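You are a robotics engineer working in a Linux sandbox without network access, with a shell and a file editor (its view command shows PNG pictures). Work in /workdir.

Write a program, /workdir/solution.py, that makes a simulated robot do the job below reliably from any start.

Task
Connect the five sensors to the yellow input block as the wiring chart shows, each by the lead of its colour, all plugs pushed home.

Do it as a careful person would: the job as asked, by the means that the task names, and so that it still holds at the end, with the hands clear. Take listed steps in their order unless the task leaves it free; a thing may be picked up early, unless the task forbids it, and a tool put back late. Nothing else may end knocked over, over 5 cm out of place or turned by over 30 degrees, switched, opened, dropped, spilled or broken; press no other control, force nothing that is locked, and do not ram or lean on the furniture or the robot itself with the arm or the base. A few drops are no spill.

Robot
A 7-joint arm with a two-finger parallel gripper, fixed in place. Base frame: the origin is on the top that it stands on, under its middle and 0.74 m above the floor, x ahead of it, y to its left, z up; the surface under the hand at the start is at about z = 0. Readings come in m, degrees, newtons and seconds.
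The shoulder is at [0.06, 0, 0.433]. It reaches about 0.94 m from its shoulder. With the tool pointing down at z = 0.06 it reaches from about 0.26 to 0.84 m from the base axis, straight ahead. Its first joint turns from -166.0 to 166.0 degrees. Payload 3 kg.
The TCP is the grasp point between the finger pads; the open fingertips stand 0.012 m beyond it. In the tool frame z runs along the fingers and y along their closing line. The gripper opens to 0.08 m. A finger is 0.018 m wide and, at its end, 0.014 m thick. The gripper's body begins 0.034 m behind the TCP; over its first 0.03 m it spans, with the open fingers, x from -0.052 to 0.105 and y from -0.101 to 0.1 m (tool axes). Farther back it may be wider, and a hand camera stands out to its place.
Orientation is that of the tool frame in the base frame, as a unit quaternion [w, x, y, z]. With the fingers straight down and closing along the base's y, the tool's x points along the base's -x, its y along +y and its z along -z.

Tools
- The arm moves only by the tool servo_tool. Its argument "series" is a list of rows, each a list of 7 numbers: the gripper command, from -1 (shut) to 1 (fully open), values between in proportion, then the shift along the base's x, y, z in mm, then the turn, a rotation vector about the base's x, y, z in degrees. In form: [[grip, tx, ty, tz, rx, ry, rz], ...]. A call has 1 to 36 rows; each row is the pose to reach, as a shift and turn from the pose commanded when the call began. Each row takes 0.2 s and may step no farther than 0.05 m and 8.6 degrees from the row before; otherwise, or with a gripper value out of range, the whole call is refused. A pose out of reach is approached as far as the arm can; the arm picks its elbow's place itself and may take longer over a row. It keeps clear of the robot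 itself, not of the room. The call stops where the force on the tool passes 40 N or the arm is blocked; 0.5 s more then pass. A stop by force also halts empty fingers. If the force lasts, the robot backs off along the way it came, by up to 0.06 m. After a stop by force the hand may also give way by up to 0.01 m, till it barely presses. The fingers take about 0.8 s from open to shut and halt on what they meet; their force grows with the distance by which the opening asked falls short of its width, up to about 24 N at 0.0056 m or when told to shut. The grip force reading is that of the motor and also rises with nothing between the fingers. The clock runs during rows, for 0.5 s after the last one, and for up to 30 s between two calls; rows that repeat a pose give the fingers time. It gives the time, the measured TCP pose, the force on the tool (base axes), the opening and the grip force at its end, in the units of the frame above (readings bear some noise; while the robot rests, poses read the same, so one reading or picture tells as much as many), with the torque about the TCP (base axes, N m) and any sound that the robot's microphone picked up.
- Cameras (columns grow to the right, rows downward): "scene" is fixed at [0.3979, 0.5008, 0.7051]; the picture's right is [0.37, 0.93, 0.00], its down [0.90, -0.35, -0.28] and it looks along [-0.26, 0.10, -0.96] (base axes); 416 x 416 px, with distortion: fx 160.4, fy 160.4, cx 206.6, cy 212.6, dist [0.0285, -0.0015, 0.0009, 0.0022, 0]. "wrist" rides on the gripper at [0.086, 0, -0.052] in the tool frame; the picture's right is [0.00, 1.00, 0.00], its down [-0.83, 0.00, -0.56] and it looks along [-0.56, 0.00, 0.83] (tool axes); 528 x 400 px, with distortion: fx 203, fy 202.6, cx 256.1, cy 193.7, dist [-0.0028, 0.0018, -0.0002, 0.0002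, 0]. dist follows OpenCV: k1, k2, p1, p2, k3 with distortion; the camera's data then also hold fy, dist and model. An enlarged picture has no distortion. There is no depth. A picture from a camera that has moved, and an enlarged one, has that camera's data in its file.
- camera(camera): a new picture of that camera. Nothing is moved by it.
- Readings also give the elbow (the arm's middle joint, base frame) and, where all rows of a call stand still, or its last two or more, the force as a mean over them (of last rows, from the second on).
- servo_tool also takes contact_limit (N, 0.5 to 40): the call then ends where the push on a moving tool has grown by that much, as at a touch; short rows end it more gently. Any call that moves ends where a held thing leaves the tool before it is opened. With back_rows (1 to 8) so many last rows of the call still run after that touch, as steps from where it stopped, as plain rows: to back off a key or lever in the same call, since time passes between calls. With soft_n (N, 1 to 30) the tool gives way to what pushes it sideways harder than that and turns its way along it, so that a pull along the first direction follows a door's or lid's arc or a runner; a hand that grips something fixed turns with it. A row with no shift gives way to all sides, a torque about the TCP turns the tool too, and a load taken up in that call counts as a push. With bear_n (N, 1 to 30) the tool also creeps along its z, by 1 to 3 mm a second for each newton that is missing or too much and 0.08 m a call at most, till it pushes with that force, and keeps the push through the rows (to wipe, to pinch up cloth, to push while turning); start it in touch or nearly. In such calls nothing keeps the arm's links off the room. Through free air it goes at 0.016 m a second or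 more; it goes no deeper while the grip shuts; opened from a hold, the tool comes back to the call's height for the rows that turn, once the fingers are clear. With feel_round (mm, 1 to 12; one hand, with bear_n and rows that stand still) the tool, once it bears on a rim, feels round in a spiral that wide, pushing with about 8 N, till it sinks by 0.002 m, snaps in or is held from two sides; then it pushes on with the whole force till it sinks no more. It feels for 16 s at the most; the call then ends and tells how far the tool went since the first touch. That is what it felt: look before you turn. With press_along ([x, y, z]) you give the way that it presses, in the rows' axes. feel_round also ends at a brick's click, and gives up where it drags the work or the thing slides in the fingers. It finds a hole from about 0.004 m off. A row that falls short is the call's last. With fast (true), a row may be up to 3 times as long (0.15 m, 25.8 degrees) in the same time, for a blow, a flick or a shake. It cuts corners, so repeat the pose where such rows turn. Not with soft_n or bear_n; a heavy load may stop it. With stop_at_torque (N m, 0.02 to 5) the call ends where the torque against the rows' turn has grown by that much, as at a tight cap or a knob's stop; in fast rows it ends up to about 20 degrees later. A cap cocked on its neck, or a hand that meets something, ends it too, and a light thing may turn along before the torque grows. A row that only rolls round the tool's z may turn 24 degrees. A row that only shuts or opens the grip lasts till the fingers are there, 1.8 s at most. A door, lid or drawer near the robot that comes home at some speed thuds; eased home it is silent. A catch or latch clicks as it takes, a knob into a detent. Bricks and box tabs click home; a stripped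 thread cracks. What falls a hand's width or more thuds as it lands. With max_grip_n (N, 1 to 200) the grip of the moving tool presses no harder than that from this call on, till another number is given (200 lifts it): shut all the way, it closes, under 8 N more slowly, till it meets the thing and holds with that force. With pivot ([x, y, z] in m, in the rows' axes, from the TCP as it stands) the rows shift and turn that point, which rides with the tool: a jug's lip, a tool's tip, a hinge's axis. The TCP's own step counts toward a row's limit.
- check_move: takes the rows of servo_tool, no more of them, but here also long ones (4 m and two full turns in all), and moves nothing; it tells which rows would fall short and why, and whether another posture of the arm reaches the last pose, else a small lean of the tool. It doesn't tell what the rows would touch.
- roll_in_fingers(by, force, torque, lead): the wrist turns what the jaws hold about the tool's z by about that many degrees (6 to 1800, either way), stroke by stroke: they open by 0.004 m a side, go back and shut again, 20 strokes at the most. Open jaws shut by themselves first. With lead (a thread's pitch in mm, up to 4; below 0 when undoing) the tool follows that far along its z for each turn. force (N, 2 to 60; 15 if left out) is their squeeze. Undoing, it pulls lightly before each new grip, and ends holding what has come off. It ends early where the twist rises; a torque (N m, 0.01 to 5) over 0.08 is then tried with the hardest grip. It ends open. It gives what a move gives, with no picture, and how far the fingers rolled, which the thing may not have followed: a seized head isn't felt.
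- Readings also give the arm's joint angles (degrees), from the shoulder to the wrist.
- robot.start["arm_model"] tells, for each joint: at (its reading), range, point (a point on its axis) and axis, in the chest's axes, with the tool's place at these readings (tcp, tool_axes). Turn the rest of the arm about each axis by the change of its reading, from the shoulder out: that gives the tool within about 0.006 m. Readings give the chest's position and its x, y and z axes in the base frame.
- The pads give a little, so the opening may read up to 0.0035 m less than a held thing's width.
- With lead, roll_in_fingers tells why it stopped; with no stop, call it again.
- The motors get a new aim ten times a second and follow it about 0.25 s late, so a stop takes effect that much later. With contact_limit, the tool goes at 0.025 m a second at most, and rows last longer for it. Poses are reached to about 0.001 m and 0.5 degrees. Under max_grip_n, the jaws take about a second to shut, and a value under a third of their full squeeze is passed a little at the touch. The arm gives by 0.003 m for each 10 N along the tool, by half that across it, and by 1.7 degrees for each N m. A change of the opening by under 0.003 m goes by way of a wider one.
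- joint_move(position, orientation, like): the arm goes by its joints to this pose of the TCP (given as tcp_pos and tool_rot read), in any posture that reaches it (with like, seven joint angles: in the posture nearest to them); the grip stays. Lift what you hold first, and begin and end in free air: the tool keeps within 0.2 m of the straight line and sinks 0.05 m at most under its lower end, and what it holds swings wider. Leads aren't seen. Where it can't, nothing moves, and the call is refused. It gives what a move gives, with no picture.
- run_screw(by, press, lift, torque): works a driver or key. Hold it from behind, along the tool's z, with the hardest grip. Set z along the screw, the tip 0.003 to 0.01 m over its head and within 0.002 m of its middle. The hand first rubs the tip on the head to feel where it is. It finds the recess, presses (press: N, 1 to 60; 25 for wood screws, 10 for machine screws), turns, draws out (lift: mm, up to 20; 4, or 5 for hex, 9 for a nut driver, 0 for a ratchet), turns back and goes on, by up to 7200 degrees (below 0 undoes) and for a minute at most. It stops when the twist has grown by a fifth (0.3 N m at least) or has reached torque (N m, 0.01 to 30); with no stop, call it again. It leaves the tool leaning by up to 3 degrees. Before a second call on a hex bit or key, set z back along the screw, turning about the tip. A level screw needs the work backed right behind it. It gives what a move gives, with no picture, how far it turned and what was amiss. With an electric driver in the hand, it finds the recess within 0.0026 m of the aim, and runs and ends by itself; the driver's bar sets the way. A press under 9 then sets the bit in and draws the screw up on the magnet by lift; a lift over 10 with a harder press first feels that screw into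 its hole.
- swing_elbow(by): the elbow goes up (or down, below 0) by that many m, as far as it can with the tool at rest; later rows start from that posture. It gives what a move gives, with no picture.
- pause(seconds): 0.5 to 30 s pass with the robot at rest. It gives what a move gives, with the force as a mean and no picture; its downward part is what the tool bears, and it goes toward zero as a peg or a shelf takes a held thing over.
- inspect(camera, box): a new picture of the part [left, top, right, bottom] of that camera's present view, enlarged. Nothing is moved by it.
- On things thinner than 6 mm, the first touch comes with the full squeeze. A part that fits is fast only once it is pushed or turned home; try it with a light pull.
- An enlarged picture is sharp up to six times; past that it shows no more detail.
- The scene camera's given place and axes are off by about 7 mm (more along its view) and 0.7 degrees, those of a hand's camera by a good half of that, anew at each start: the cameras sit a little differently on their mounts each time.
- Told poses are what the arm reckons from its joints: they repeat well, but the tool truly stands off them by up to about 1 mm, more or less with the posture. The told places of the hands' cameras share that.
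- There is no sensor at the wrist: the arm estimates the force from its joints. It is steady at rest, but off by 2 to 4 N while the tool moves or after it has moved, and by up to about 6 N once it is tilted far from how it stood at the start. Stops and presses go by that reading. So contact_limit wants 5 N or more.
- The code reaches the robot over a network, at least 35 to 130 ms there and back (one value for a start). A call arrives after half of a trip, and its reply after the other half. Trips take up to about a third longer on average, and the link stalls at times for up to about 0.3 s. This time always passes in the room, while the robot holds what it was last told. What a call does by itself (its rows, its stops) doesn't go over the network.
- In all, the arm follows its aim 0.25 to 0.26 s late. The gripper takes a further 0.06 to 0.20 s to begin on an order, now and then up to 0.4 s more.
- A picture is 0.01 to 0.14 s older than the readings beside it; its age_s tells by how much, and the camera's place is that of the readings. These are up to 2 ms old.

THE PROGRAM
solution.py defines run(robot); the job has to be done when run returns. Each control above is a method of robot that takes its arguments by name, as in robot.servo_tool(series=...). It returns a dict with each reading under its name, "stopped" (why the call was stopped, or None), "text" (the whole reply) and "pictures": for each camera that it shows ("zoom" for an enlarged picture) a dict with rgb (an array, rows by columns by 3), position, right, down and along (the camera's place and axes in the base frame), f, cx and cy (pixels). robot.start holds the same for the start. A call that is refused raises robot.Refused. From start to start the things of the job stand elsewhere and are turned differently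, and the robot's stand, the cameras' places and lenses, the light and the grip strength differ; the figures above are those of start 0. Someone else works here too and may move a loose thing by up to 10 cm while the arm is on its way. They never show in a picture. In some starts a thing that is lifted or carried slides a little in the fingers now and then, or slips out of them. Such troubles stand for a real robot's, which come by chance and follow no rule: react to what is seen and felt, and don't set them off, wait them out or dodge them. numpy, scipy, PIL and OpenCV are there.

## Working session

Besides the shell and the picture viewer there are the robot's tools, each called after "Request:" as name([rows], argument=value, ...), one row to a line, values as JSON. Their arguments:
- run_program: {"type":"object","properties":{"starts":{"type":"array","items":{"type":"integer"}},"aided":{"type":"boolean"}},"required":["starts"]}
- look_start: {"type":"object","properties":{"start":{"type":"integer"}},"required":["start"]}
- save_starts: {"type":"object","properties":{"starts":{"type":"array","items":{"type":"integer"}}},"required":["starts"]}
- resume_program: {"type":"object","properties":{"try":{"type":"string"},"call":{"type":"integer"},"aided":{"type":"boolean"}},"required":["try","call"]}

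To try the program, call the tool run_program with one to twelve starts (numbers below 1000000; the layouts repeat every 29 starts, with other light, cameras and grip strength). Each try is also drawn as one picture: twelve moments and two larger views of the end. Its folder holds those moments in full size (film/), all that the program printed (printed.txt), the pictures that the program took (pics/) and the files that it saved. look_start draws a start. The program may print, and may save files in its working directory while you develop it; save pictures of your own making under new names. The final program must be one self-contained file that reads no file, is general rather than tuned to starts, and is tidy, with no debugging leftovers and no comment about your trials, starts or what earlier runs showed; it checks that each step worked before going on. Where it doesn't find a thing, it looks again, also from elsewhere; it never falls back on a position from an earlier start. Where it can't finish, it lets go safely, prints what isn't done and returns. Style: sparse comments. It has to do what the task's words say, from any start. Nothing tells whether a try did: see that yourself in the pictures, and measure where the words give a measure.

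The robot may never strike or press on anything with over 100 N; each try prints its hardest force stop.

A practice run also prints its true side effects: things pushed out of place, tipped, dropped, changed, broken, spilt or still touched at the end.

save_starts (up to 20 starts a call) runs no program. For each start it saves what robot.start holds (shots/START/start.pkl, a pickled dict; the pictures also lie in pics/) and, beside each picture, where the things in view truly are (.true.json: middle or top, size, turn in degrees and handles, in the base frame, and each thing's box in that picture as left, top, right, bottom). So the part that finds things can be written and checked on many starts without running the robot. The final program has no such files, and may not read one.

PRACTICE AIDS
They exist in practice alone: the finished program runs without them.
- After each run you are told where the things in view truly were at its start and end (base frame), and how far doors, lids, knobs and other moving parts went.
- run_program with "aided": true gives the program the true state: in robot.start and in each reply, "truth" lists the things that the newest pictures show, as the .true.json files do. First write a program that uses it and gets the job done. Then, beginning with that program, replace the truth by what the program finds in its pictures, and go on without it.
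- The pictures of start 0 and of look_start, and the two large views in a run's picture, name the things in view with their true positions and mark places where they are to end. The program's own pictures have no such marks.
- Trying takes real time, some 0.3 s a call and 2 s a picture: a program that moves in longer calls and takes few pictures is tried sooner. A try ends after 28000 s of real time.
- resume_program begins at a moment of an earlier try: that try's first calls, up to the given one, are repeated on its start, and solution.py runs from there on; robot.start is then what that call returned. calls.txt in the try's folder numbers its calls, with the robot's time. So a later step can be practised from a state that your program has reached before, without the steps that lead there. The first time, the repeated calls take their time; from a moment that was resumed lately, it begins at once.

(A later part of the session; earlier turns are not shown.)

View /workdir/tmp/w0.png

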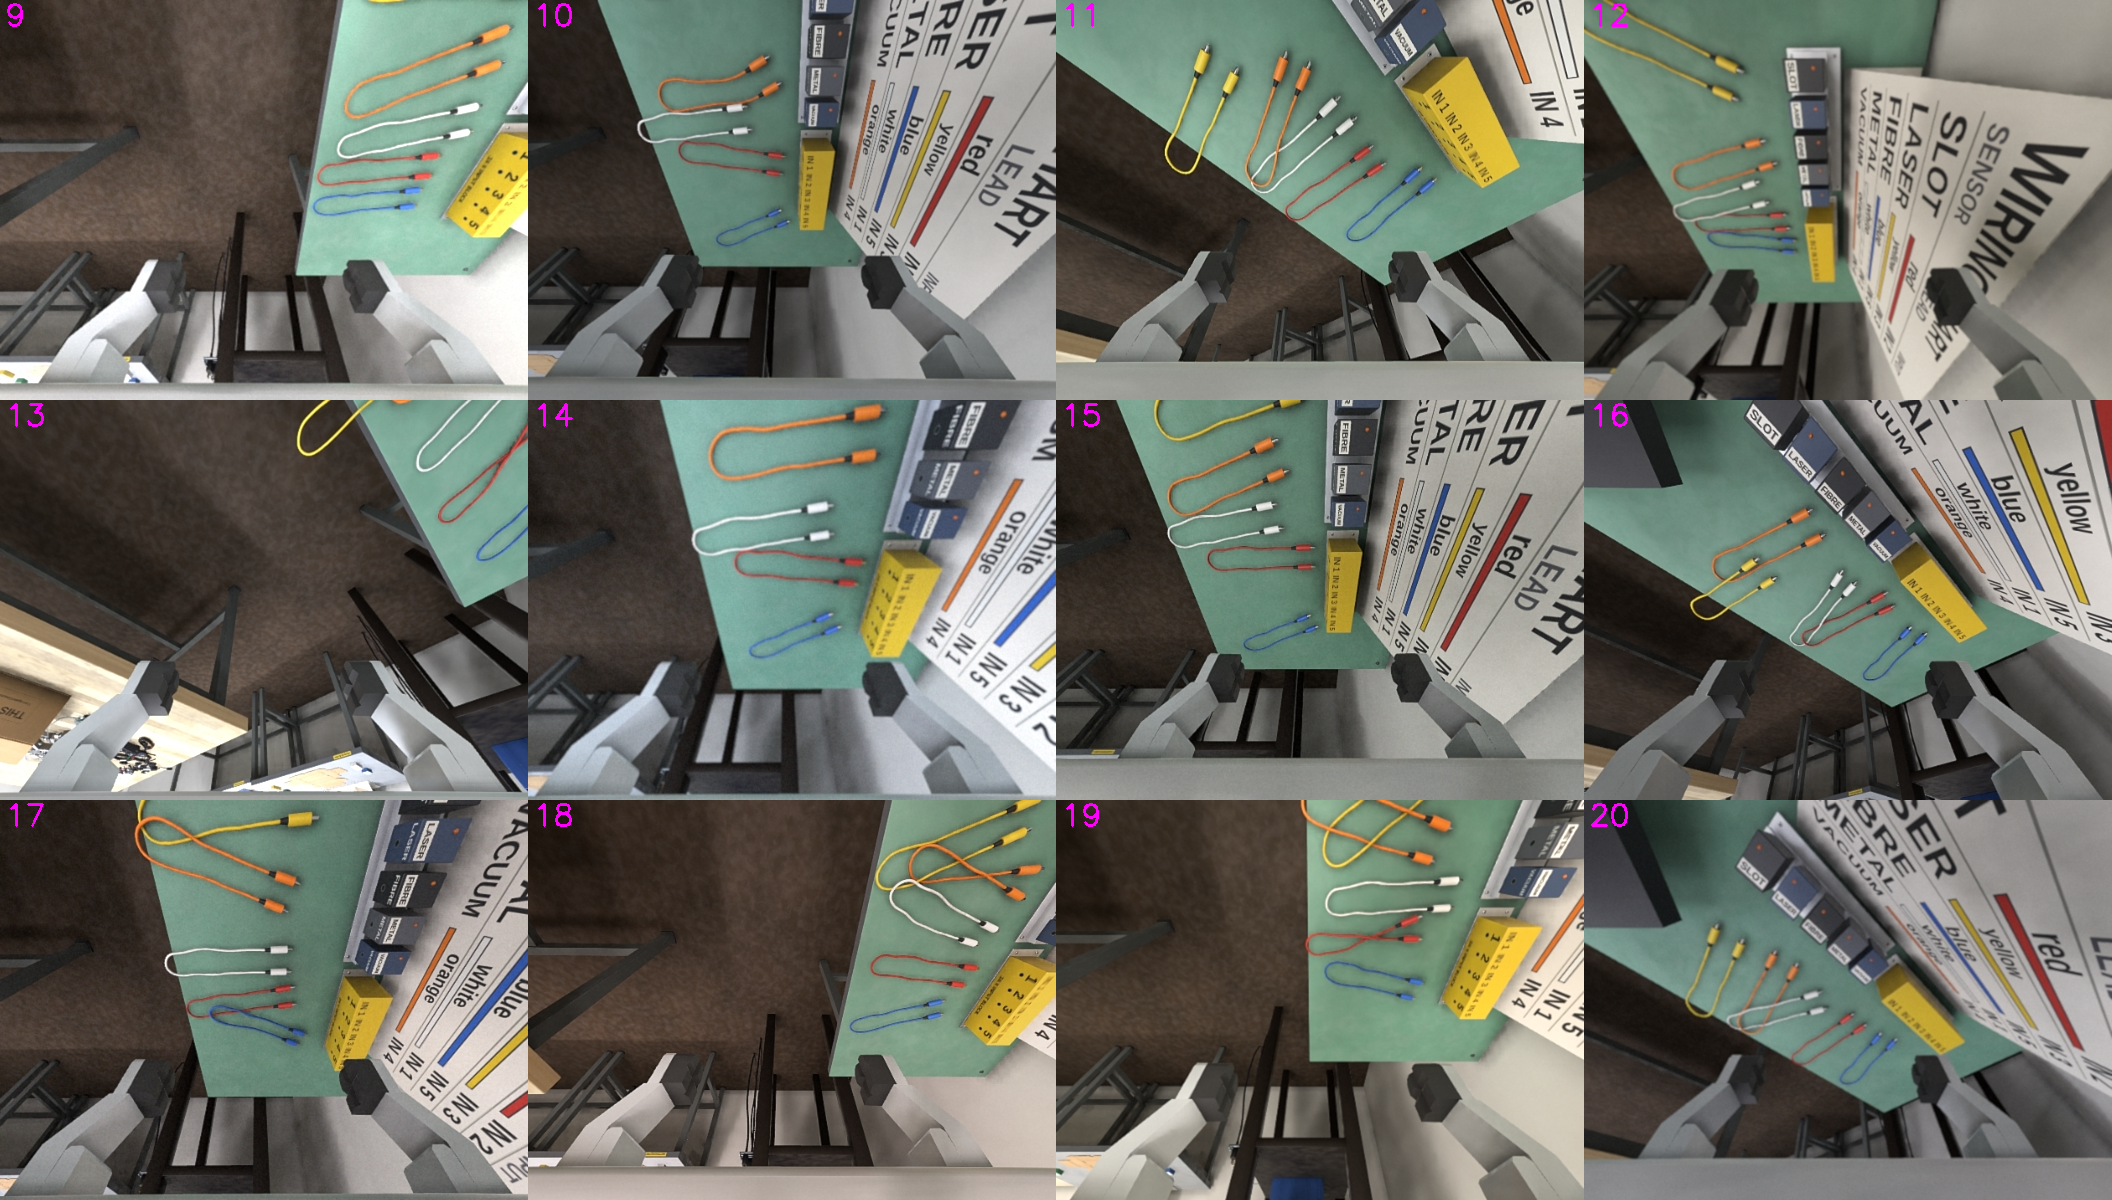

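View /workdir/tmp/w1.png

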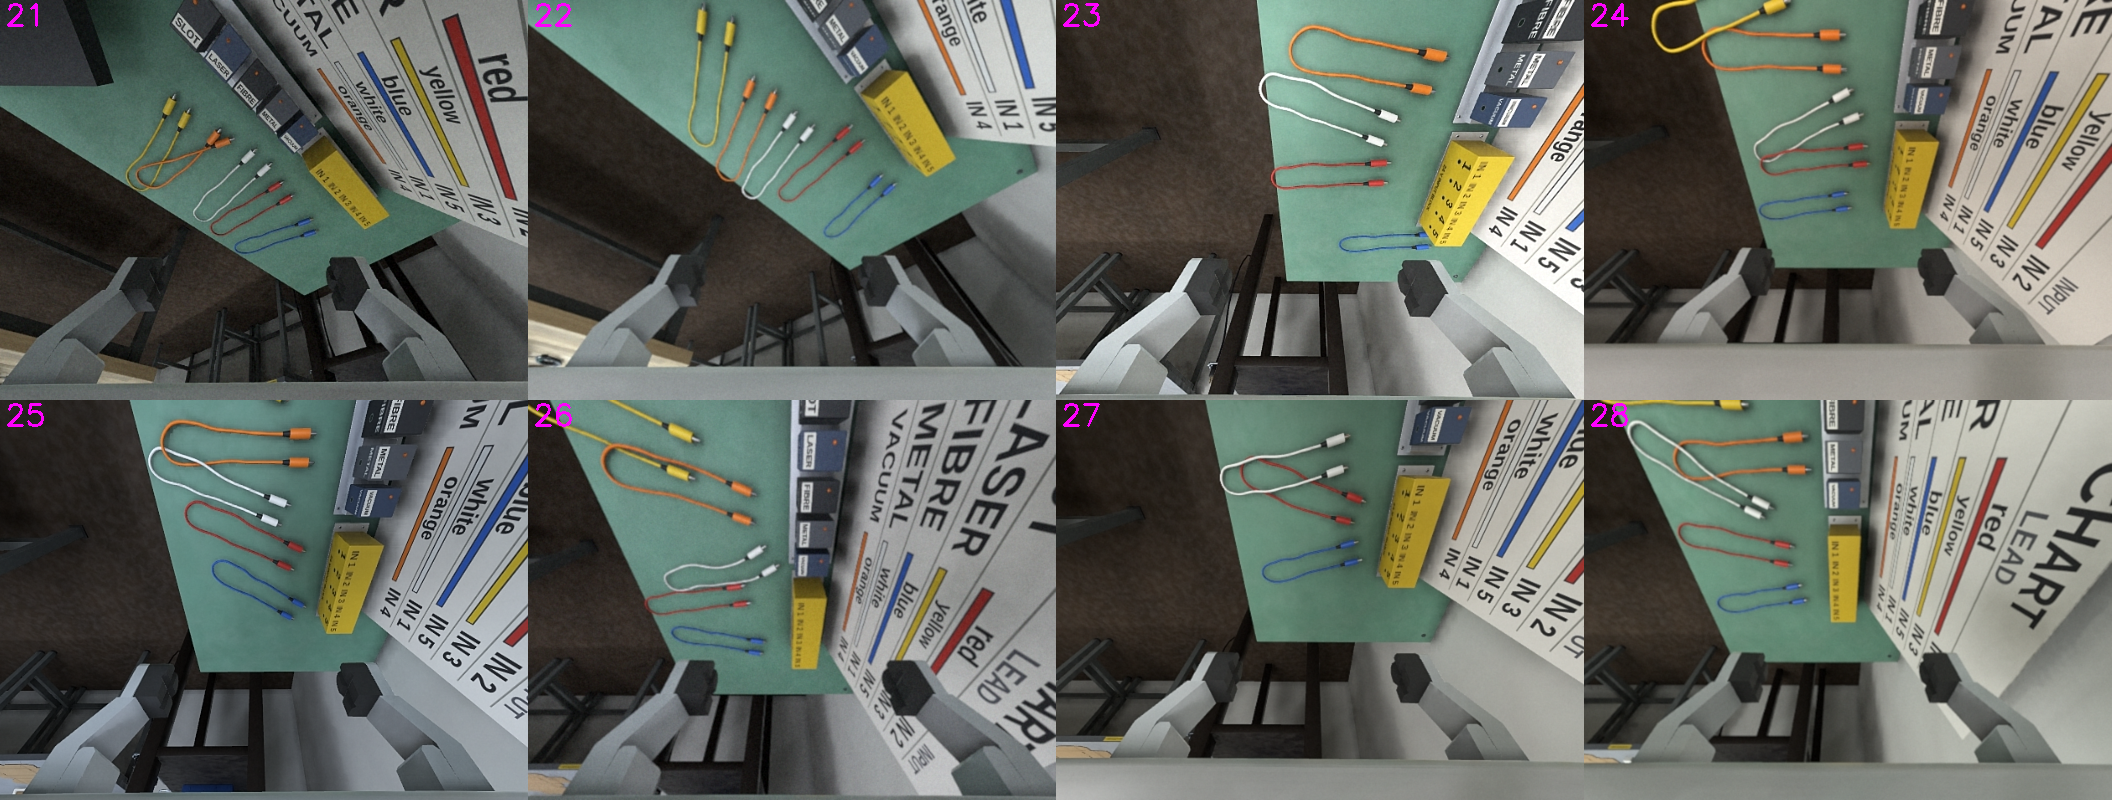

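View /workdir/tmp/s0.png

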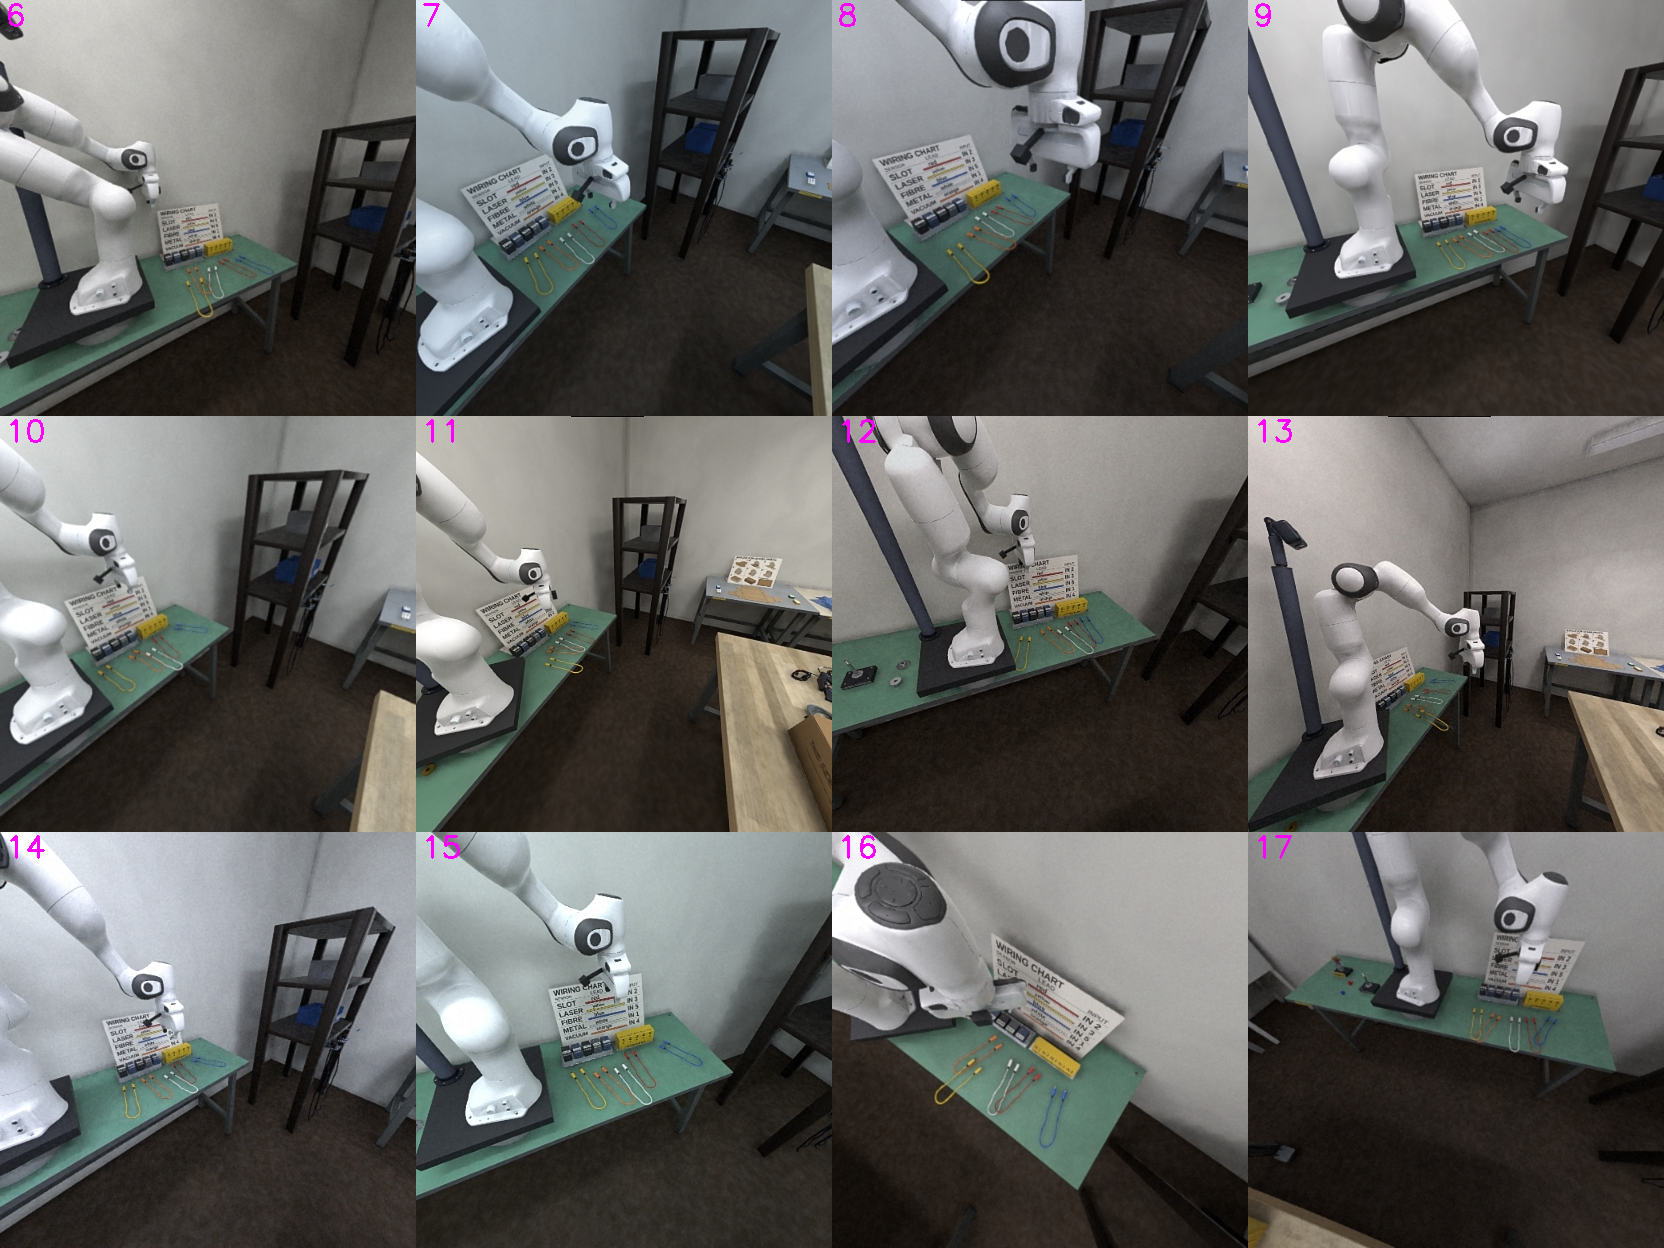

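```bash
cd /workdir; cat > solution.py <<'EOF'
import numpy as np, pickle, time
from scipy.spatial.transform import Rotation as Rot

def rot_of(r):
    w,x,y,z = r['tool_rot']
    return Rot.from_quat([x,y,z,w])

def pose(yaw, tilt=0):
    return Rot.from_euler('z', yaw, degrees=True)*Rot.from_euler('y', -tilt, degrees=True)*Rot.from_quat([0,1,0,0])

def run(robot):
    st = dict(p=np.array(robot.start['tcp_pos']), R=rot_of(robot.start))
    log=[]
    def go(p,R,g=1):
        d=np.array(p)-st['p']; rv=(R*st['R'].inv()).as_rotvec(degrees=True)
        n=int(max(1,np.ceil(np.linalg.norm(d)/0.04),np.ceil(np.linalg.norm(rv)/8)))
        rows=[[g,*(d*1000*k/n),*(rv*k/n)] for k in range(1,n+1)]
        rows=[[float(v) for v in r] for r in rows]
        t=time.time()
        r=robot.servo_tool(series=rows)
        print('dt',time.time()-t, list(r['pictures']), r['text'])
        st['p']=np.array(p); st['R']=R
        log.append(r)
        return r
    def zoom(box):
        t=time.time()
        r=robot.inspect(camera='wrist',box=box); log.append(r)
        print('dt',time.time()-t, r['text'], {k:(v.shape if k=='rgb' else v) for k,v in r['pictures']['zoom'].items()})
    go([0.42,0.05,0.36],pose(30))
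    go([0.45,0.03,0.25],pose(90))
    r=robot.camera(camera='wrist'); log.append(r); print(r['text'])
    zoom([132,0,396,200])
    go([0.45,0.10,0.12],pose(90,20))
    zoom([0,50,264,250]); zoom([264,50,528,250])
    go([0.37,0.14,0.06],pose(90,20))
    zoom([132,50,396,250])
    go([0.58,0.14,0.06],pose(90,20))
    zoom([132,50,396,250])
    go([0.465,0.12,0.04],pose(82,0))
    zoom([176,150,352,283])
    print(robot.check_move(series=[[1,0,0,10,0,0,0]])['text'])
    pickle.dump(log,open('log.pkl','wb'))
EOF
```

```text
(no output)
```

Request:
run_program(starts=[5], aided=true)

```text
start 5: the program ran to its end; ended at 11 s after 14 calls; force stops 0; side effects: none; picture: runs/004_start5/film.png
truly, at the start (base frame, m): red lead middle [0.562, -0.023, 0.002]; red plug middle [0.53, 0.088, 0.006], turned 7.0 degrees; red plug middle [0.572, 0.093, 0.006], turned 2.0 degrees; yellow lead middle [0.246, -0.081, 0.002]; yellow plug middle [0.271, 0.031, 0.006], turned -23.0 degrees; yellow plug middle [0.31, 0.015, 0.006], turned -23.0 degrees; blue lead middle [0.64, 0.023, 0.002]; blue plug middle [0.664, 0.137, 0.006], turned -24.0 degrees; blue plug middle [0.702, 0.12, 0.006], turned -24.0 degrees; white lead middle [0.448, 0.012, 0.002]; white plug middle [0.443, 0.128, 0.006], turned -8.0 degrees; white plug middle [0.485, 0.122, 0.006], turned -8.0 degrees; orange lead middle [0.393, -0.054, 0.002]; orange plug middle [0.354, 0.055, 0.006], turned 9.0 degrees; orange plug middle [0.395, 0.061, 0.006], turned 9.0 degrees; wiring chart middle [0.45, 0.332, 0.145], turned 0.0 degrees
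truly, at the end (base frame, m): red lead middle [0.562, -0.023, 0.002]; red plug middle [0.53, 0.088, 0.006], turned 7.0 degrees; red plug middle [0.572, 0.093, 0.006], turned 2.0 degrees; yellow lead middle [0.246, -0.081, 0.002]; blue lead middle [0.64, 0.023, 0.002]; blue plug middle [0.664, 0.137, 0.006], turned -24.0 degrees; white lead middle [0.448, 0.012, 0.002]; white plug middle [0.443, 0.128, 0.006], turned -8.0 degrees; white plug middle [0.485, 0.122, 0.006], turned -8.0 degrees; orange lead middle [0.393, -0.054, 0.002]; orange plug middle [0.354, 0.055, 0.006], turned 9.0 degrees; orange plug middle [0.395, 0.061, 0.006], turned 9.0 degrees; wiring chart middle [0.45, 0.332, 0.145], turned 0.0 degrees
0.8126, -0.5829]), 'f': 404.3, 'cx': -14.2, 'cy': 286.7, 'age_s': 0.092, 'rgb': (399, 528, 3)}
dt 0.6507878303527832 [] time: 7.1
tcp_pos: [0.37, 0.1403, 0.0597]
tool_rot: [-0.124, 0.697, -0.695, -0.123]
contact_force: [-1.1, -0.5, -0.4]
wrist_torque: [0.13, -0.19, 0.02]
opening: 0.0801
grip_force: 0.1
joint angles: [39.3, 30.9, -11.1, 147.4, 109.6, 24.3, -169.0]
elbow: [0.2491, 0.135, 0.6631]
joints allow a turn about the tool's z of: [360.0, -40.0]
chest position: [0.0, -0.0001, 0.4328]
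chest axes: [[1.0, 0.0, 0.0], [0.0, 1.0, 0.0], [0.0, 0.0, 1.0]]
dt 0.6200845241546631 1.99 times; it has an f, cx and cy of its own {'position': array([0.3699, 0.04  , 0.0787]), 'right': array([-1.    , -0.001 , -0.0021]), 'down': array([-0.0022,  0.5832,  0.8123]), 'along': array([ 4.000e-04,  8.123e-01, -5.832e-01]), 'f': 404.0, 'cx': 248.2, 'cy': 286.6, 'age_s': 0.117, 'rgb': (399, 528, 3)}
dt 0.88423752784729 [] time: 8.9
tcp_pos: [0.5799, 0.1392, 0.0596]
tool_rot: [-0.121, 0.697, -0.695, -0.125]
contact_force: [-1.7, 0.4, 1.4]
wrist_torque: [-0.1, -0.29, -0.06]
opening: 0.0801
grip_force: 0.0
joint angles: [32.5, 44.0, -17.7, 118.6, 71.8, 32.9, -136.5]
elbow: [0.306, 0.127, 0.6062]
joints allow a turn about the tool's z of: [250.0, -160.0]
chest position: [0.0, -0.0001, 0.4328]
chest axes: [[1.0, 0.0, 0.0], [0.0, 1.0, 0.0], [0.0, 0.0, 1.0]]
dt 0.7425029277801514 1.99 times; it has an f, cx and cy of its own {'position': array([0.5802, 0.0397, 0.0786]), 'right': array([-1.    , -0.0025,  0.0029]), 'down': array([8.000e-04, 5.836e-01, 8.121e-01]), 'along': array([-0.0037,  0.8121, -0.5836]), 'f': 404.0, 'cx': 248.2, 'cy': 286.6, 'age_s': 0.108, 'rgb': (399, 528, 3)}
dt 1.0652410984039307 [] time: 10.4
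tcp_pos: [0.4655, 0.1198, 0.0403]
tool_rot: [0.0, -0.656, 0.755, 0.0]
contact_force: [-0.2, 0.2, -0.5]
wrist_torque: [-0.03, 0.02, 0.02]
opening: 0.0801
grip_force: 0.0
joint angles: [48.6, 42.2, -19.5, 135.5, 73.3, 13.6, -120.9]
elbow: [0.2588, 0.1839, 0.615]
joints allow a turn about the tool's z of: [240.0, -200.0]
chest position: [0.0, -0.0001, 0.4328]
chest axes: [[1.0, 0.0001, 0.0], [-0.0001, 1.0, 0.0], [0.0, 0.0, 1.0]]
dt 0.8368775844573975 2.99 times; it has an f, cx and cy of its own {'position': array([0.4534, 0.0334, 0.092 ]), 'right': array([-9.901e-01,  1.403e-01,  4.000e-04]), 'down': array([0.1162, 0.8182, 0.5629]), 'along': array([ 0.0787,  0.5574, -0.8265]), 'f': 607.7, 'cx': 240.3, 'cy': 130.9, 'age_s': 0.114, 'rgb': (399, 528, 3)}
every row is in reach
```

```bash
cd /workdir; ls -R runs/004_start5; cat runs/004_start5/calls.txt; head -60 runs/004_start5/printed.txt; python3 -c "
import pickle,cv2,numpy as np
log=pickle.load(open('runs/004_start5/log.pkl','rb'))
ims=[]
for r in log:
    for k,p in r['pictures'].items():
        im=np.zeros((400,528,3),np.uint8); a=p['rgb'][:400,:528]; im[:a.shape[0],:a.shape[1]]=a; ims.append(im)
print(len(ims), log[0].keys())
while len(ims)%3: ims.append(ims[0]*0)
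m=np.vstack([np.hstack(ims[i:i+3]) for i in range(0,len(ims),3)])
cv2.imwrite('tmp/a.png',m[...,::-1])
"
```

```text
runs/004_start5:
calls.txt
film
film.png
log.pkl
pics
printed.txt
solution.py

runs/004_start5/film:
00_0s.png
01_0s.png
02_0s.png
03_6s.png
04_6s.png
05_6s.png
06_6s.png
07_6s.png
08_6s.png
09_11s.png
10_11s.png
11_11s.png

runs/004_start5/pics:
000_scene.json
000_scene.png
000_wrist.json
000_wrist.png
003_wrist.json
003_wrist.png
004_zoom.json
004_zoom.png
007_zoom.json
007_zoom.png
008_zoom.json
008_zoom.png
010_zoom.json
010_zoom.png
012_zoom.json
012_zoom.png
014_zoom.json
014_zoom.png
1 1.8 s servo_tool
2 4.0 s servo_tool
3 4.1 s camera
4 4.1 s inspect
5 5.8 s servo_tool
6 5.9 s inspect
7 5.9 s inspect
8 7.1 s servo_tool
9 7.2 s inspect
10 8.9 s servo_tool
11 9.0 s inspect
12 10.4 s servo_tool
13 10.5 s inspect
14 10.6 s check_move
dt 0.9841434955596924 [] time: 1.8
tcp_pos: [0.4192, 0.0501, 0.36]
tool_rot: [0.001, -0.26, 0.966, 0.003]
contact_force: [0.5, 1.6, 0.5]
wrist_torque: [-0.2, 0.09, 0.02]
opening: 0.0801
grip_force: 0.1
joint angles: [29.2, -29.3, -22.2, 157.3, -13.3, 51.0, -11.9]
elbow: [-0.0021, -0.0699, 0.7461]
joints allow a turn about the tool's z of: [190.0, -230.0]
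chest position: [0.0, -0.0001, 0.4328]
chest axes: [[1.0, 0.0, 0.0], [0.0, 1.0, 0.0], [0.0, 0.0, 1.0]]
dt 1.2549092769622803 [] time: 4.0
tcp_pos: [0.4503, 0.0298, 0.2503]
tool_rot: [0.0, 0.707, -0.707, 0.001]
contact_force: [-1.2, -0.1, 1.5]
wrist_torque: [-0.01, -0.09, 0.12]
opening: 0.0801
grip_force: 0.0
joint angles: [42.5, -7.8, -40.2, 157.6, -10.7, 28.6, -78.1]
elbow: [0.1099, -0.0259, 0.7549]
joints allow a turn about the tool's z of: [200.0, -170.0]
chest position: [0.0, -0.0001, 0.4328]
chest axes: [[1.0, 0.0, 0.0], [0.0, 1.0, 0.0], [0.0, 0.0, 1.0]]
taken
dt 0.6279842853546143 1.99 times; it has an f, cx and cy of its own {'position': array([ 0.4501, -0.0576,  0.3017]), 'right': array([-1.0e+00,  2.5e-03, -6.0e-04]), 'down': array([0.0017, 0.8274, 0.5617]), 'along': array([ 0.0019,  0.5617, -0.8274]), 'f': 404.1, 'cx': 248.2, 'cy': 386.4, 'age_s': 0.117, 'rgb': (399, 528, 3)}
dt 0.8254489898681641 [] time: 5.8
tcp_pos: [0.4498, 0.1006, 0.1193]
tool_rot: [-0.124, 0.697, -0.695, -0.123]
contact_force: [-2.0, 0.9, 0.5]
wrist_torque: [-0.01, -0.23, -0.06]
opening: 0.0801
grip_force: 0.1
joint angles: [36.6, 23.0, -20.0, 145.9, 79.2, 27.2, -147.9]
elbow: [0.233, 0.0941, 0.694]
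joints allow a turn about the tool's z of: [260.0, -60.0]
chest position: [0.0, -0.0001, 0.4328]
chest axes: [[1.0, 0.0, 0.0], [0.0, 1.0, 0.0], [0.0, 0.0, 1.0]]
dt 1.1605627536773682 1.99 times; it has an f, cx and cy of its own {'position': array([0.45  , 0.0006, 0.1385]), 'right': array([-1.0e+00, -2.5e-03, -1.0e-04]), 'down': array([-0.0016,  0.5828,  0.8126]), 'along': array([-0.002 ,  0.8126, -0.5828]), 'f': 404.0, 'cx': 511.0, 'cy': 286.6, 'age_s': 0.088, 'rgb': (399, 528, 3)}
dt 0.5988016128540039 1.99 times; it has an f, cx and cy of its own {'position': array([0.45  , 0.0006, 0.1385]), 'right': array([-1.    , -0.0023,  0.    ]), 'down': array([-0.0014,  0.5828,  0.8126]), 'along': array([-0.0019,  0.8126, -0.5829]), 'f': 404.3, 'cx': -14.2, 'cy': 286.7, 'age_s': 0.092, 'rgb': (399, 528, 3)}
dt 0.6507878303527832 [] time: 7.1
tcp_pos: [0.37, 0.1403, 0.0597]
tool_rot: [-0.124, 0.697, -0.695, -0.123]
contact_force: [-1.1, -0.5, -0.4]
wrist_torque: [0.13, -0.19, 0.02]
opening: 0.0801
grip_force: 0.1
joint angles: [39.3, 30.9, -11.1, 147.4, 109.6, 24.3, -169.0]
elbow: [0.2491, 0.135, 0.6631]
joints allow a turn about the tool's z of: [360.0, -40.0]
chest position: [0.0, -0.0001, 0.4328]
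chest axes: [[1.0, 0.0, 0.0], [0.0, 1.0, 0.0], [0.0, 0.0, 1.0]]
dt 0.6200845241546631 1.99 times; it has an f, cx and cy of its own {'position': array([0.3699, 0.04  , 0.0787]), 'right': array([-1.    , -0.001 , -0.0021]), 'down': array([-0.0022,  0.5832,  0.8123]), 'along': array([ 4.000e-04,  8.123e-01, -5.832e-01]), 'f': 404.0, 'cx': 248.2, 'cy': 286.6, 'age_s': 0.117, 'rgb': (399, 528, 3)}
dt 0.88423752784729 [] time: 8.9
tcp_pos: [0.5799, 0.1392, 0.0596]
tool_rot: [-0.121, 0.697, -0.695, -0.125]
contact_force: [-1.7, 0.4, 1.4]
wrist_torque: [-0.1, -0.29, -0.06]
opening: 0.0801
grip_force: 0.0
7 dict_keys(['stopped', 'text', 'time', 'tcp_pos', 'tool_rot', 'contact_force', 'wrist_torque', 'opening', 'grip_force', 'joint angles', 'elbow', "joints allow a turn about the tool's z of", 'chest position', 'chest axes', 'truth', 'pictures'])
```

View /workdir/tmp/a.png

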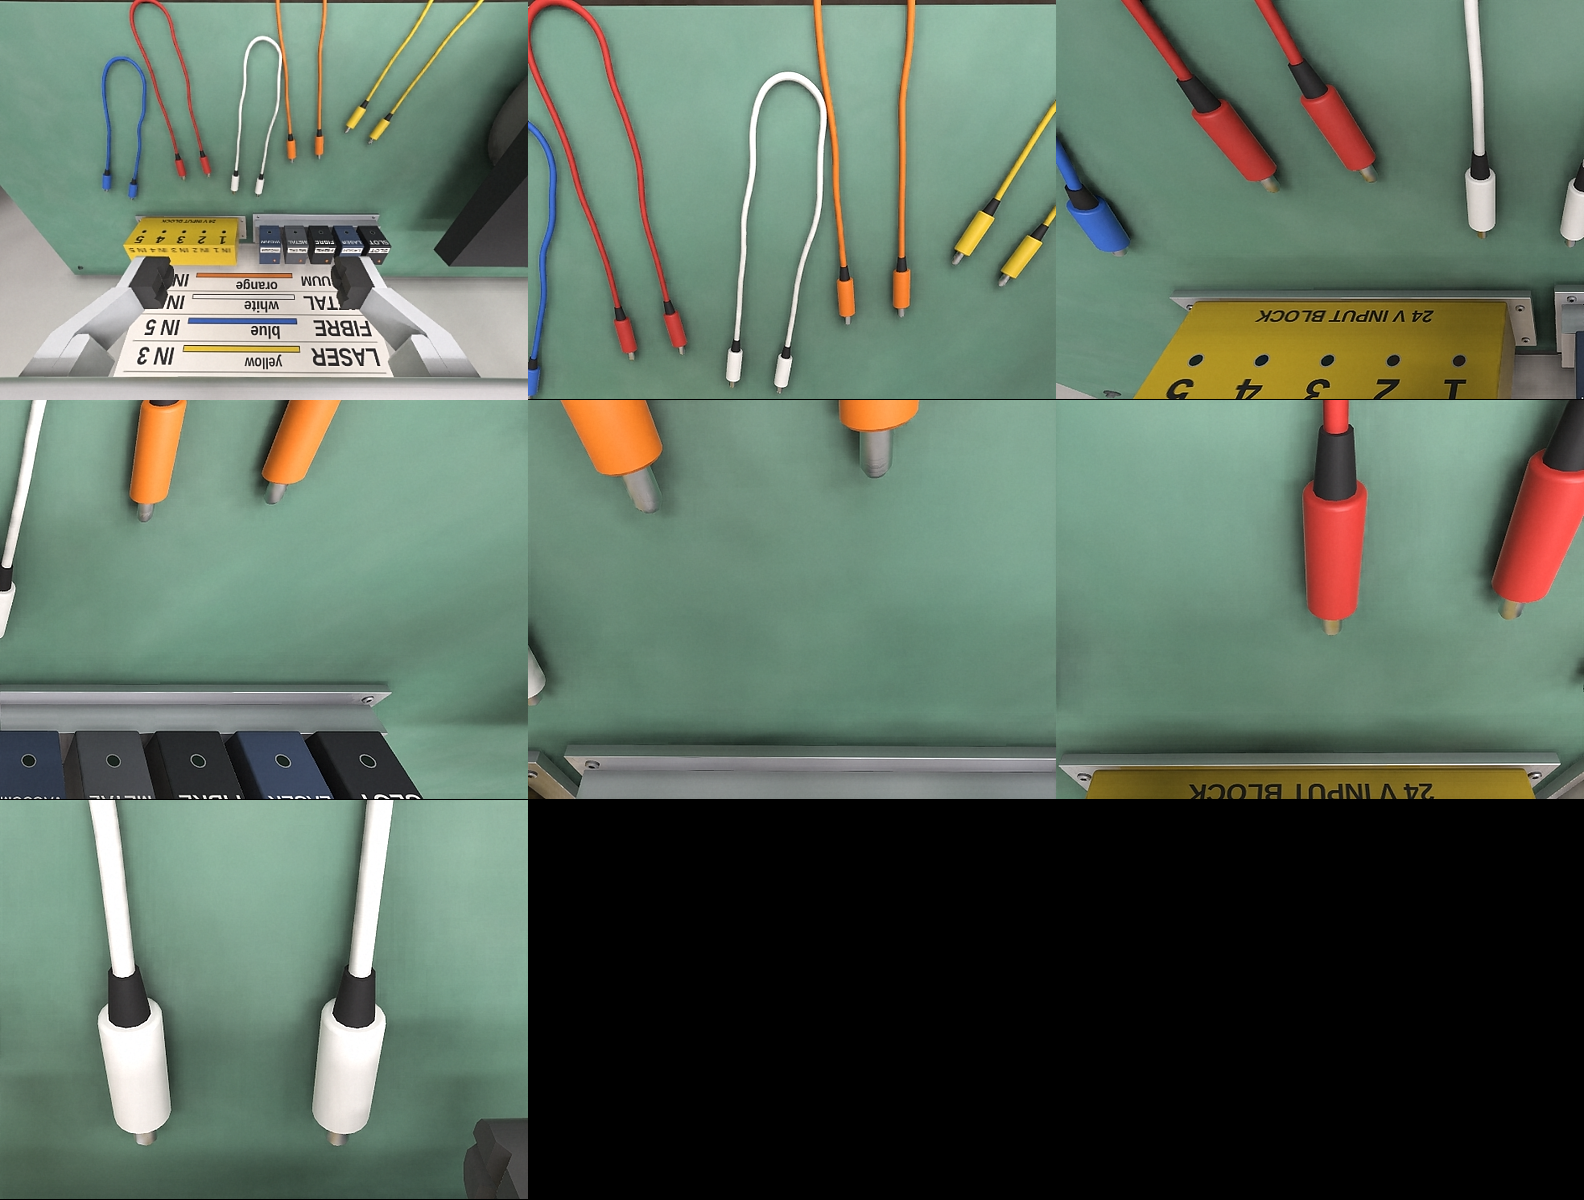

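View /workdir/runs/004_start5/film.png

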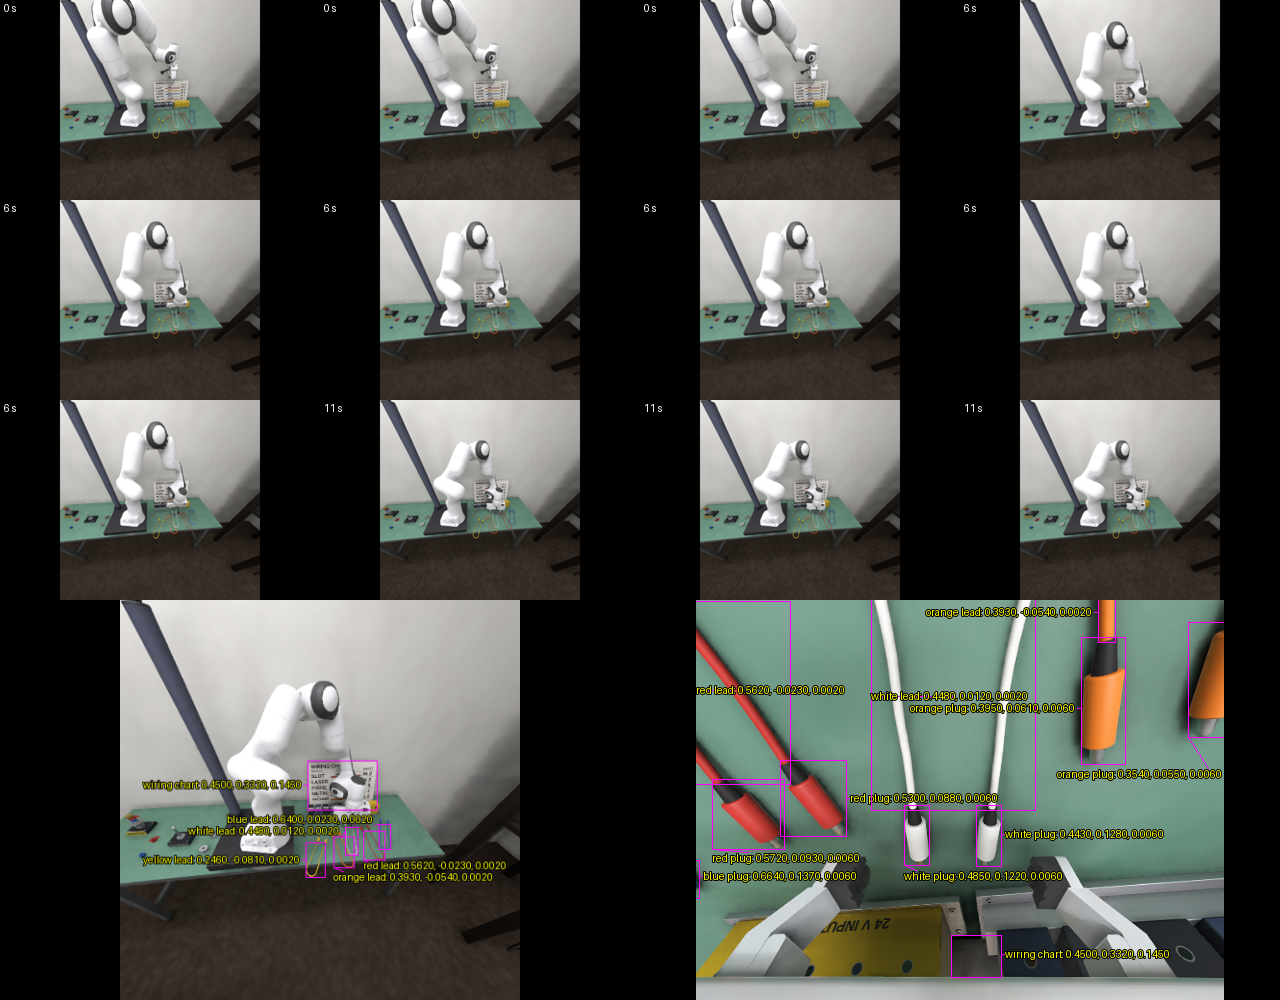

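```bash
cd /workdir; python3 - <<'EOF'
s=open('solution.py').read()
i=s.index("    go([0.42,0.05,0.36]")
s=s[:i]+'''    def cam():
        r=robot.camera(camera='wrist'); log.append(r); return r
    def zat(P,w):
        c=cam()['pictures']['wrist']
        for Q in P:
            d=np.array(Q)-c['position']; u=c['cx']+c['f']*d@c['right']/(d@c['along']); v=c['cy']+c['f']*d@c['down']/(d@c['along'])
            h=w*400/528
            u=np.clip(u,w/2,528-w/2); v=np.clip(v,h/2,400-h/2)
            zoom([int(u-w/2),int(v-h/2),int(u+w/2),int(v+h/2)])
    go([0.42,0.05,0.36],pose(30))
    go([0.45,0.03,0.25],pose(90))
    go([0.47,0.05,0.16],pose(90,30))
    zat([[0.38,0.22,0.04],[0.56,0.22,0.04],[0.45,0.3,0.15]],176)
    go([0.38,0.13,0.10],pose(90,35))
    zat([[0.33,0.22,0.04],[0.42,0.22,0.04]],132)
    go([0.56,0.13,0.10],pose(90,35))
    zat([[0.52,0.22,0.04],[0.60,0.22,0.04]],132)
    go([0.47,0.17,0.16],pose(90,0))
    zat([[0.38,0.22,0.04],[0.56,0.22,0.04]],200)
    go([0.47,0.10,0.25],pose(90,0))
    go([0.33,0.17,0.2],pose(30,0))
    zat([[0.38,0.22,0.04],[0.56,0.22,0.04]],200)
    pickle.dump(log,open('log.pkl','wb'))
'''
open('solution.py','w').write(s)
EOF
cat > sheet.py <<'EOF'
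import pickle,cv2,numpy as np,sys
def sheet(ims,path,n=3,w=528,h=400):
    out=[]
    for a in ims:
        im=np.zeros((h,w,3),np.uint8); a=a[:h,:w]; im[:a.shape[0],:a.shape[1]]=a; out.append(im)
    while len(out)%n: out.append(out[0]*0)
    m=np.vstack([np.hstack(out[i:i+n]) for i in range(0,len(out),n)])
    cv2.imwrite(path,m[...,::-1])
if __name__=='__main__':
    log=pickle.load(open(sys.argv[1],'rb'))
    ims=[]
    for i,r in enumerate(log):
        for k,p in r['pictures'].items():
            im=np.ascontiguousarray(p['rgb'][::-1,::-1]); cv2.putText(im,str(i),(5,25),0,0.8,(255,0,255),2); ims.append(im)
    sheet(ims,'tmp/a.png',4)
EOF
```

```text
(no output)
```

Request:
run_program(starts=[5], aided=true)

```text
start 5: the program ran to its end; ended at 15 s after 24 calls; force stops 0; side effects: none; picture: runs/005_start5/film.png
truly, at the start (base frame, m): red lead middle [0.562, -0.023, 0.002]; red plug middle [0.53, 0.088, 0.006], turned 7.0 degrees; red plug middle [0.572, 0.093, 0.006], turned 2.0 degrees; yellow lead middle [0.246, -0.081, 0.002]; yellow plug middle [0.271, 0.031, 0.006], turned -23.0 degrees; yellow plug middle [0.31, 0.015, 0.006], turned -23.0 degrees; blue lead middle [0.64, 0.023, 0.002]; blue plug middle [0.664, 0.137, 0.006], turned -24.0 degrees; blue plug middle [0.702, 0.12, 0.006], turned -24.0 degrees; white lead middle [0.448, 0.012, 0.002]; white plug middle [0.443, 0.128, 0.006], turned -8.0 degrees; white plug middle [0.485, 0.122, 0.006], turned -8.0 degrees; orange lead middle [0.393, -0.054, 0.002]; orange plug middle [0.354, 0.055, 0.006], turned 9.0 degrees; orange plug middle [0.395, 0.061, 0.006], turned 9.0 degrees; wiring chart middle [0.45, 0.332, 0.145], turned 0.0 degrees
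truly, at the end (base frame, m): red lead middle [0.562, -0.023, 0.002]; red plug middle [0.53, 0.088, 0.006], turned 7.0 degrees; red plug middle [0.572, 0.093, 0.006], turned 2.0 degrees; yellow lead middle [0.246, -0.081, 0.002]; yellow plug middle [0.271, 0.031, 0.006], turned -23.0 degrees; yellow plug middle [0.31, 0.015, 0.006], turned -23.0 degrees; blue lead middle [0.64, 0.023, 0.002]; white lead middle [0.448, 0.012, 0.002]; white plug middle [0.443, 0.128, 0.006], turned -8.0 degrees; white plug middle [0.485, 0.122, 0.006], turned -8.0 degrees; orange lead middle [0.393, -0.054, 0.002]; orange plug middle [0.354, 0.055, 0.006], turned 9.0 degrees; orange plug middle [0.395, 0.061, 0.006], turned 9.0 degrees; wiring chart middle [0.45, 0.332, 0.145], turned 0.0 degrees
joint angles: [75.0, 25.6, -44.8, 143.9, 46.9, 24.7, -100.9]
elbow: [0.1651, 0.1681, 0.693]
joints allow a turn about the tool's z of: [230.0, -190.0]
chest position: [0.0, -0.0001, 0.4328]
chest axes: [[1.0, 0.0001, 0.0], [-0.0001, 1.0, 0.0], [0.0, 0.0, 1.0]]
dt 0.6090178489685059 2.64 times; it has an f, cx and cy of its own {'position': array([0.4697, 0.0829, 0.2116]), 'right': array([-1.    ,  0.0021,  0.0024]), 'down': array([0.0031, 0.8267, 0.5626]), 'along': array([-8.000e-04,  5.626e-01, -8.267e-01]), 'f': 535.3, 'cx': 45.1, 'cy': 160.2, 'age_s': 0.101, 'rgb': (399, 528, 3)}
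dt 0.511829137802124 2.62 times; it has an f, cx and cy of its own {'position': array([0.4698, 0.0828, 0.2116]), 'right': array([-1.    ,  0.002 ,  0.0025]), 'down': array([0.0031, 0.8266, 0.5627]), 'along': array([-0.001 ,  0.5627, -0.8266]), 'f': 531.1, 'cx': 484.4, 'cy': 159.3, 'age_s': 0.104, 'rgb': (399, 528, 3)}
dt 0.7147948741912842 [] time: 12.6
tcp_pos: [0.4698, 0.0998, 0.2495]
tool_rot: [0.0, -0.707, 0.708, 0.001]
contact_force: [-0.7, 0.8, -1.2]
wrist_torque: [-0.11, -0.07, 0.06]
opening: 0.0801
grip_force: 0.1
joint angles: [114.3, 8.6, -97.9, 151.7, 17.2, 30.7, -88.6]
elbow: [0.1198, 0.0658, 0.747]
joints allow a turn about the tool's z of: [240.0, -130.0]
chest position: [0.0, -0.0002, 0.4328]
chest axes: [[1.0, -0.0001, 0.0], [0.0001, 1.0, 0.0], [0.0, 0.0, 1.0]]
dt 1.0941603183746338 [] time: 14.8
tcp_pos: [0.329, 0.1693, 0.2002]
tool_rot: [0.001, -0.258, 0.966, -0.001]
contact_force: [0.1, -0.8, 1.0]
wrist_torque: [0.09, -0.03, 0.03]
opening: 0.0801
grip_force: 0.1
joint angles: [142.3, 23.4, -94.5, 166.2, 57.8, 27.7, -37.0]
elbow: [0.0161, 0.138, 0.7261]
joints allow a turn about the tool's z of: [160.0, -190.0]
chest position: [0.0, -0.0001, 0.4328]
chest axes: [[1.0, 0.0, 0.0], [0.0, 1.0, 0.0], [0.0, 0.0, 1.0]]
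dt 0.5826499462127686 2.64 times; it has an f, cx and cy of its own {'position': array([0.2545, 0.1255, 0.2516]), 'right': array([-5.005e-01,  8.658e-01, -7.000e-04]), 'down': array([0.7154, 0.4139, 0.563 ]), 'along': array([ 0.4877,  0.2813, -0.8265]), 'f': 535.3, 'cx': 224.6, 'cy': 181.5, 'age_s': 0.087, 'rgb': (399, 528, 3)}
dt 0.5919392108917236 2.63 times; it has an f, cx and cy of its own {'position': array([0.2546, 0.1255, 0.2517]), 'right': array([-5.012e-01,  8.654e-01, -5.000e-04]), 'down': array([0.7152, 0.4145, 0.5627]), 'along': array([ 0.4872,  0.2817, -0.8267]), 'f': 534.7, 'cx': 372.4, 'cy': -11.4, 'age_s': 0.091, 'rgb': (399, 528, 3)}
```

```bash
cd /workdir; python3 sheet.py runs/005_start5/log.pkl; grep -E "joint angles|tcp_pos|elbow" runs/005_start5/printed.txt
```

```text
tcp_pos: [0.4192, 0.0501, 0.36]
joint angles: [29.2, -29.3, -22.2, 157.3, -13.3, 51.0, -11.9]
elbow: [-0.0021, -0.0699, 0.7461]
tcp_pos: [0.4503, 0.0298, 0.2503]
joint angles: [42.5, -7.8, -40.2, 157.6, -10.7, 28.6, -78.1]
elbow: [0.1099, -0.0259, 0.7549]
tcp_pos: [0.4705, 0.0498, 0.1592]
joint angles: [37.5, 19.6, -35.4, 145.1, 72.3, 43.9, -151.3]
elbow: [0.224, 0.065, 0.708]
tcp_pos: [0.3793, 0.1298, 0.1001]
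joint angles: [41.5, 24.5, -24.6, 152.6, 100.5, 43.2, -168.4]
elbow: [0.2318, 0.1069, 0.689]
tcp_pos: [0.56, 0.1301, 0.0999]
joint angles: [35.6, 39.2, -27.3, 124.2, 83.4, 50.8, -148.8]
elbow: [0.2909, 0.1181, 0.632]
tcp_pos: [0.4697, 0.17, 0.1599]
joint angles: [75.0, 25.6, -44.8, 143.9, 46.9, 24.7, -100.9]
elbow: [0.1651, 0.1681, 0.693]
tcp_pos: [0.4698, 0.0998, 0.2495]
joint angles: [114.3, 8.6, -97.9, 151.7, 17.2, 30.7, -88.6]
elbow: [0.1198, 0.0658, 0.747]
tcp_pos: [0.329, 0.1693, 0.2002]
joint angles: [142.3, 23.4, -94.5, 166.2, 57.8, 27.7, -37.0]
elbow: [0.0161, 0.138, 0.7261]
```

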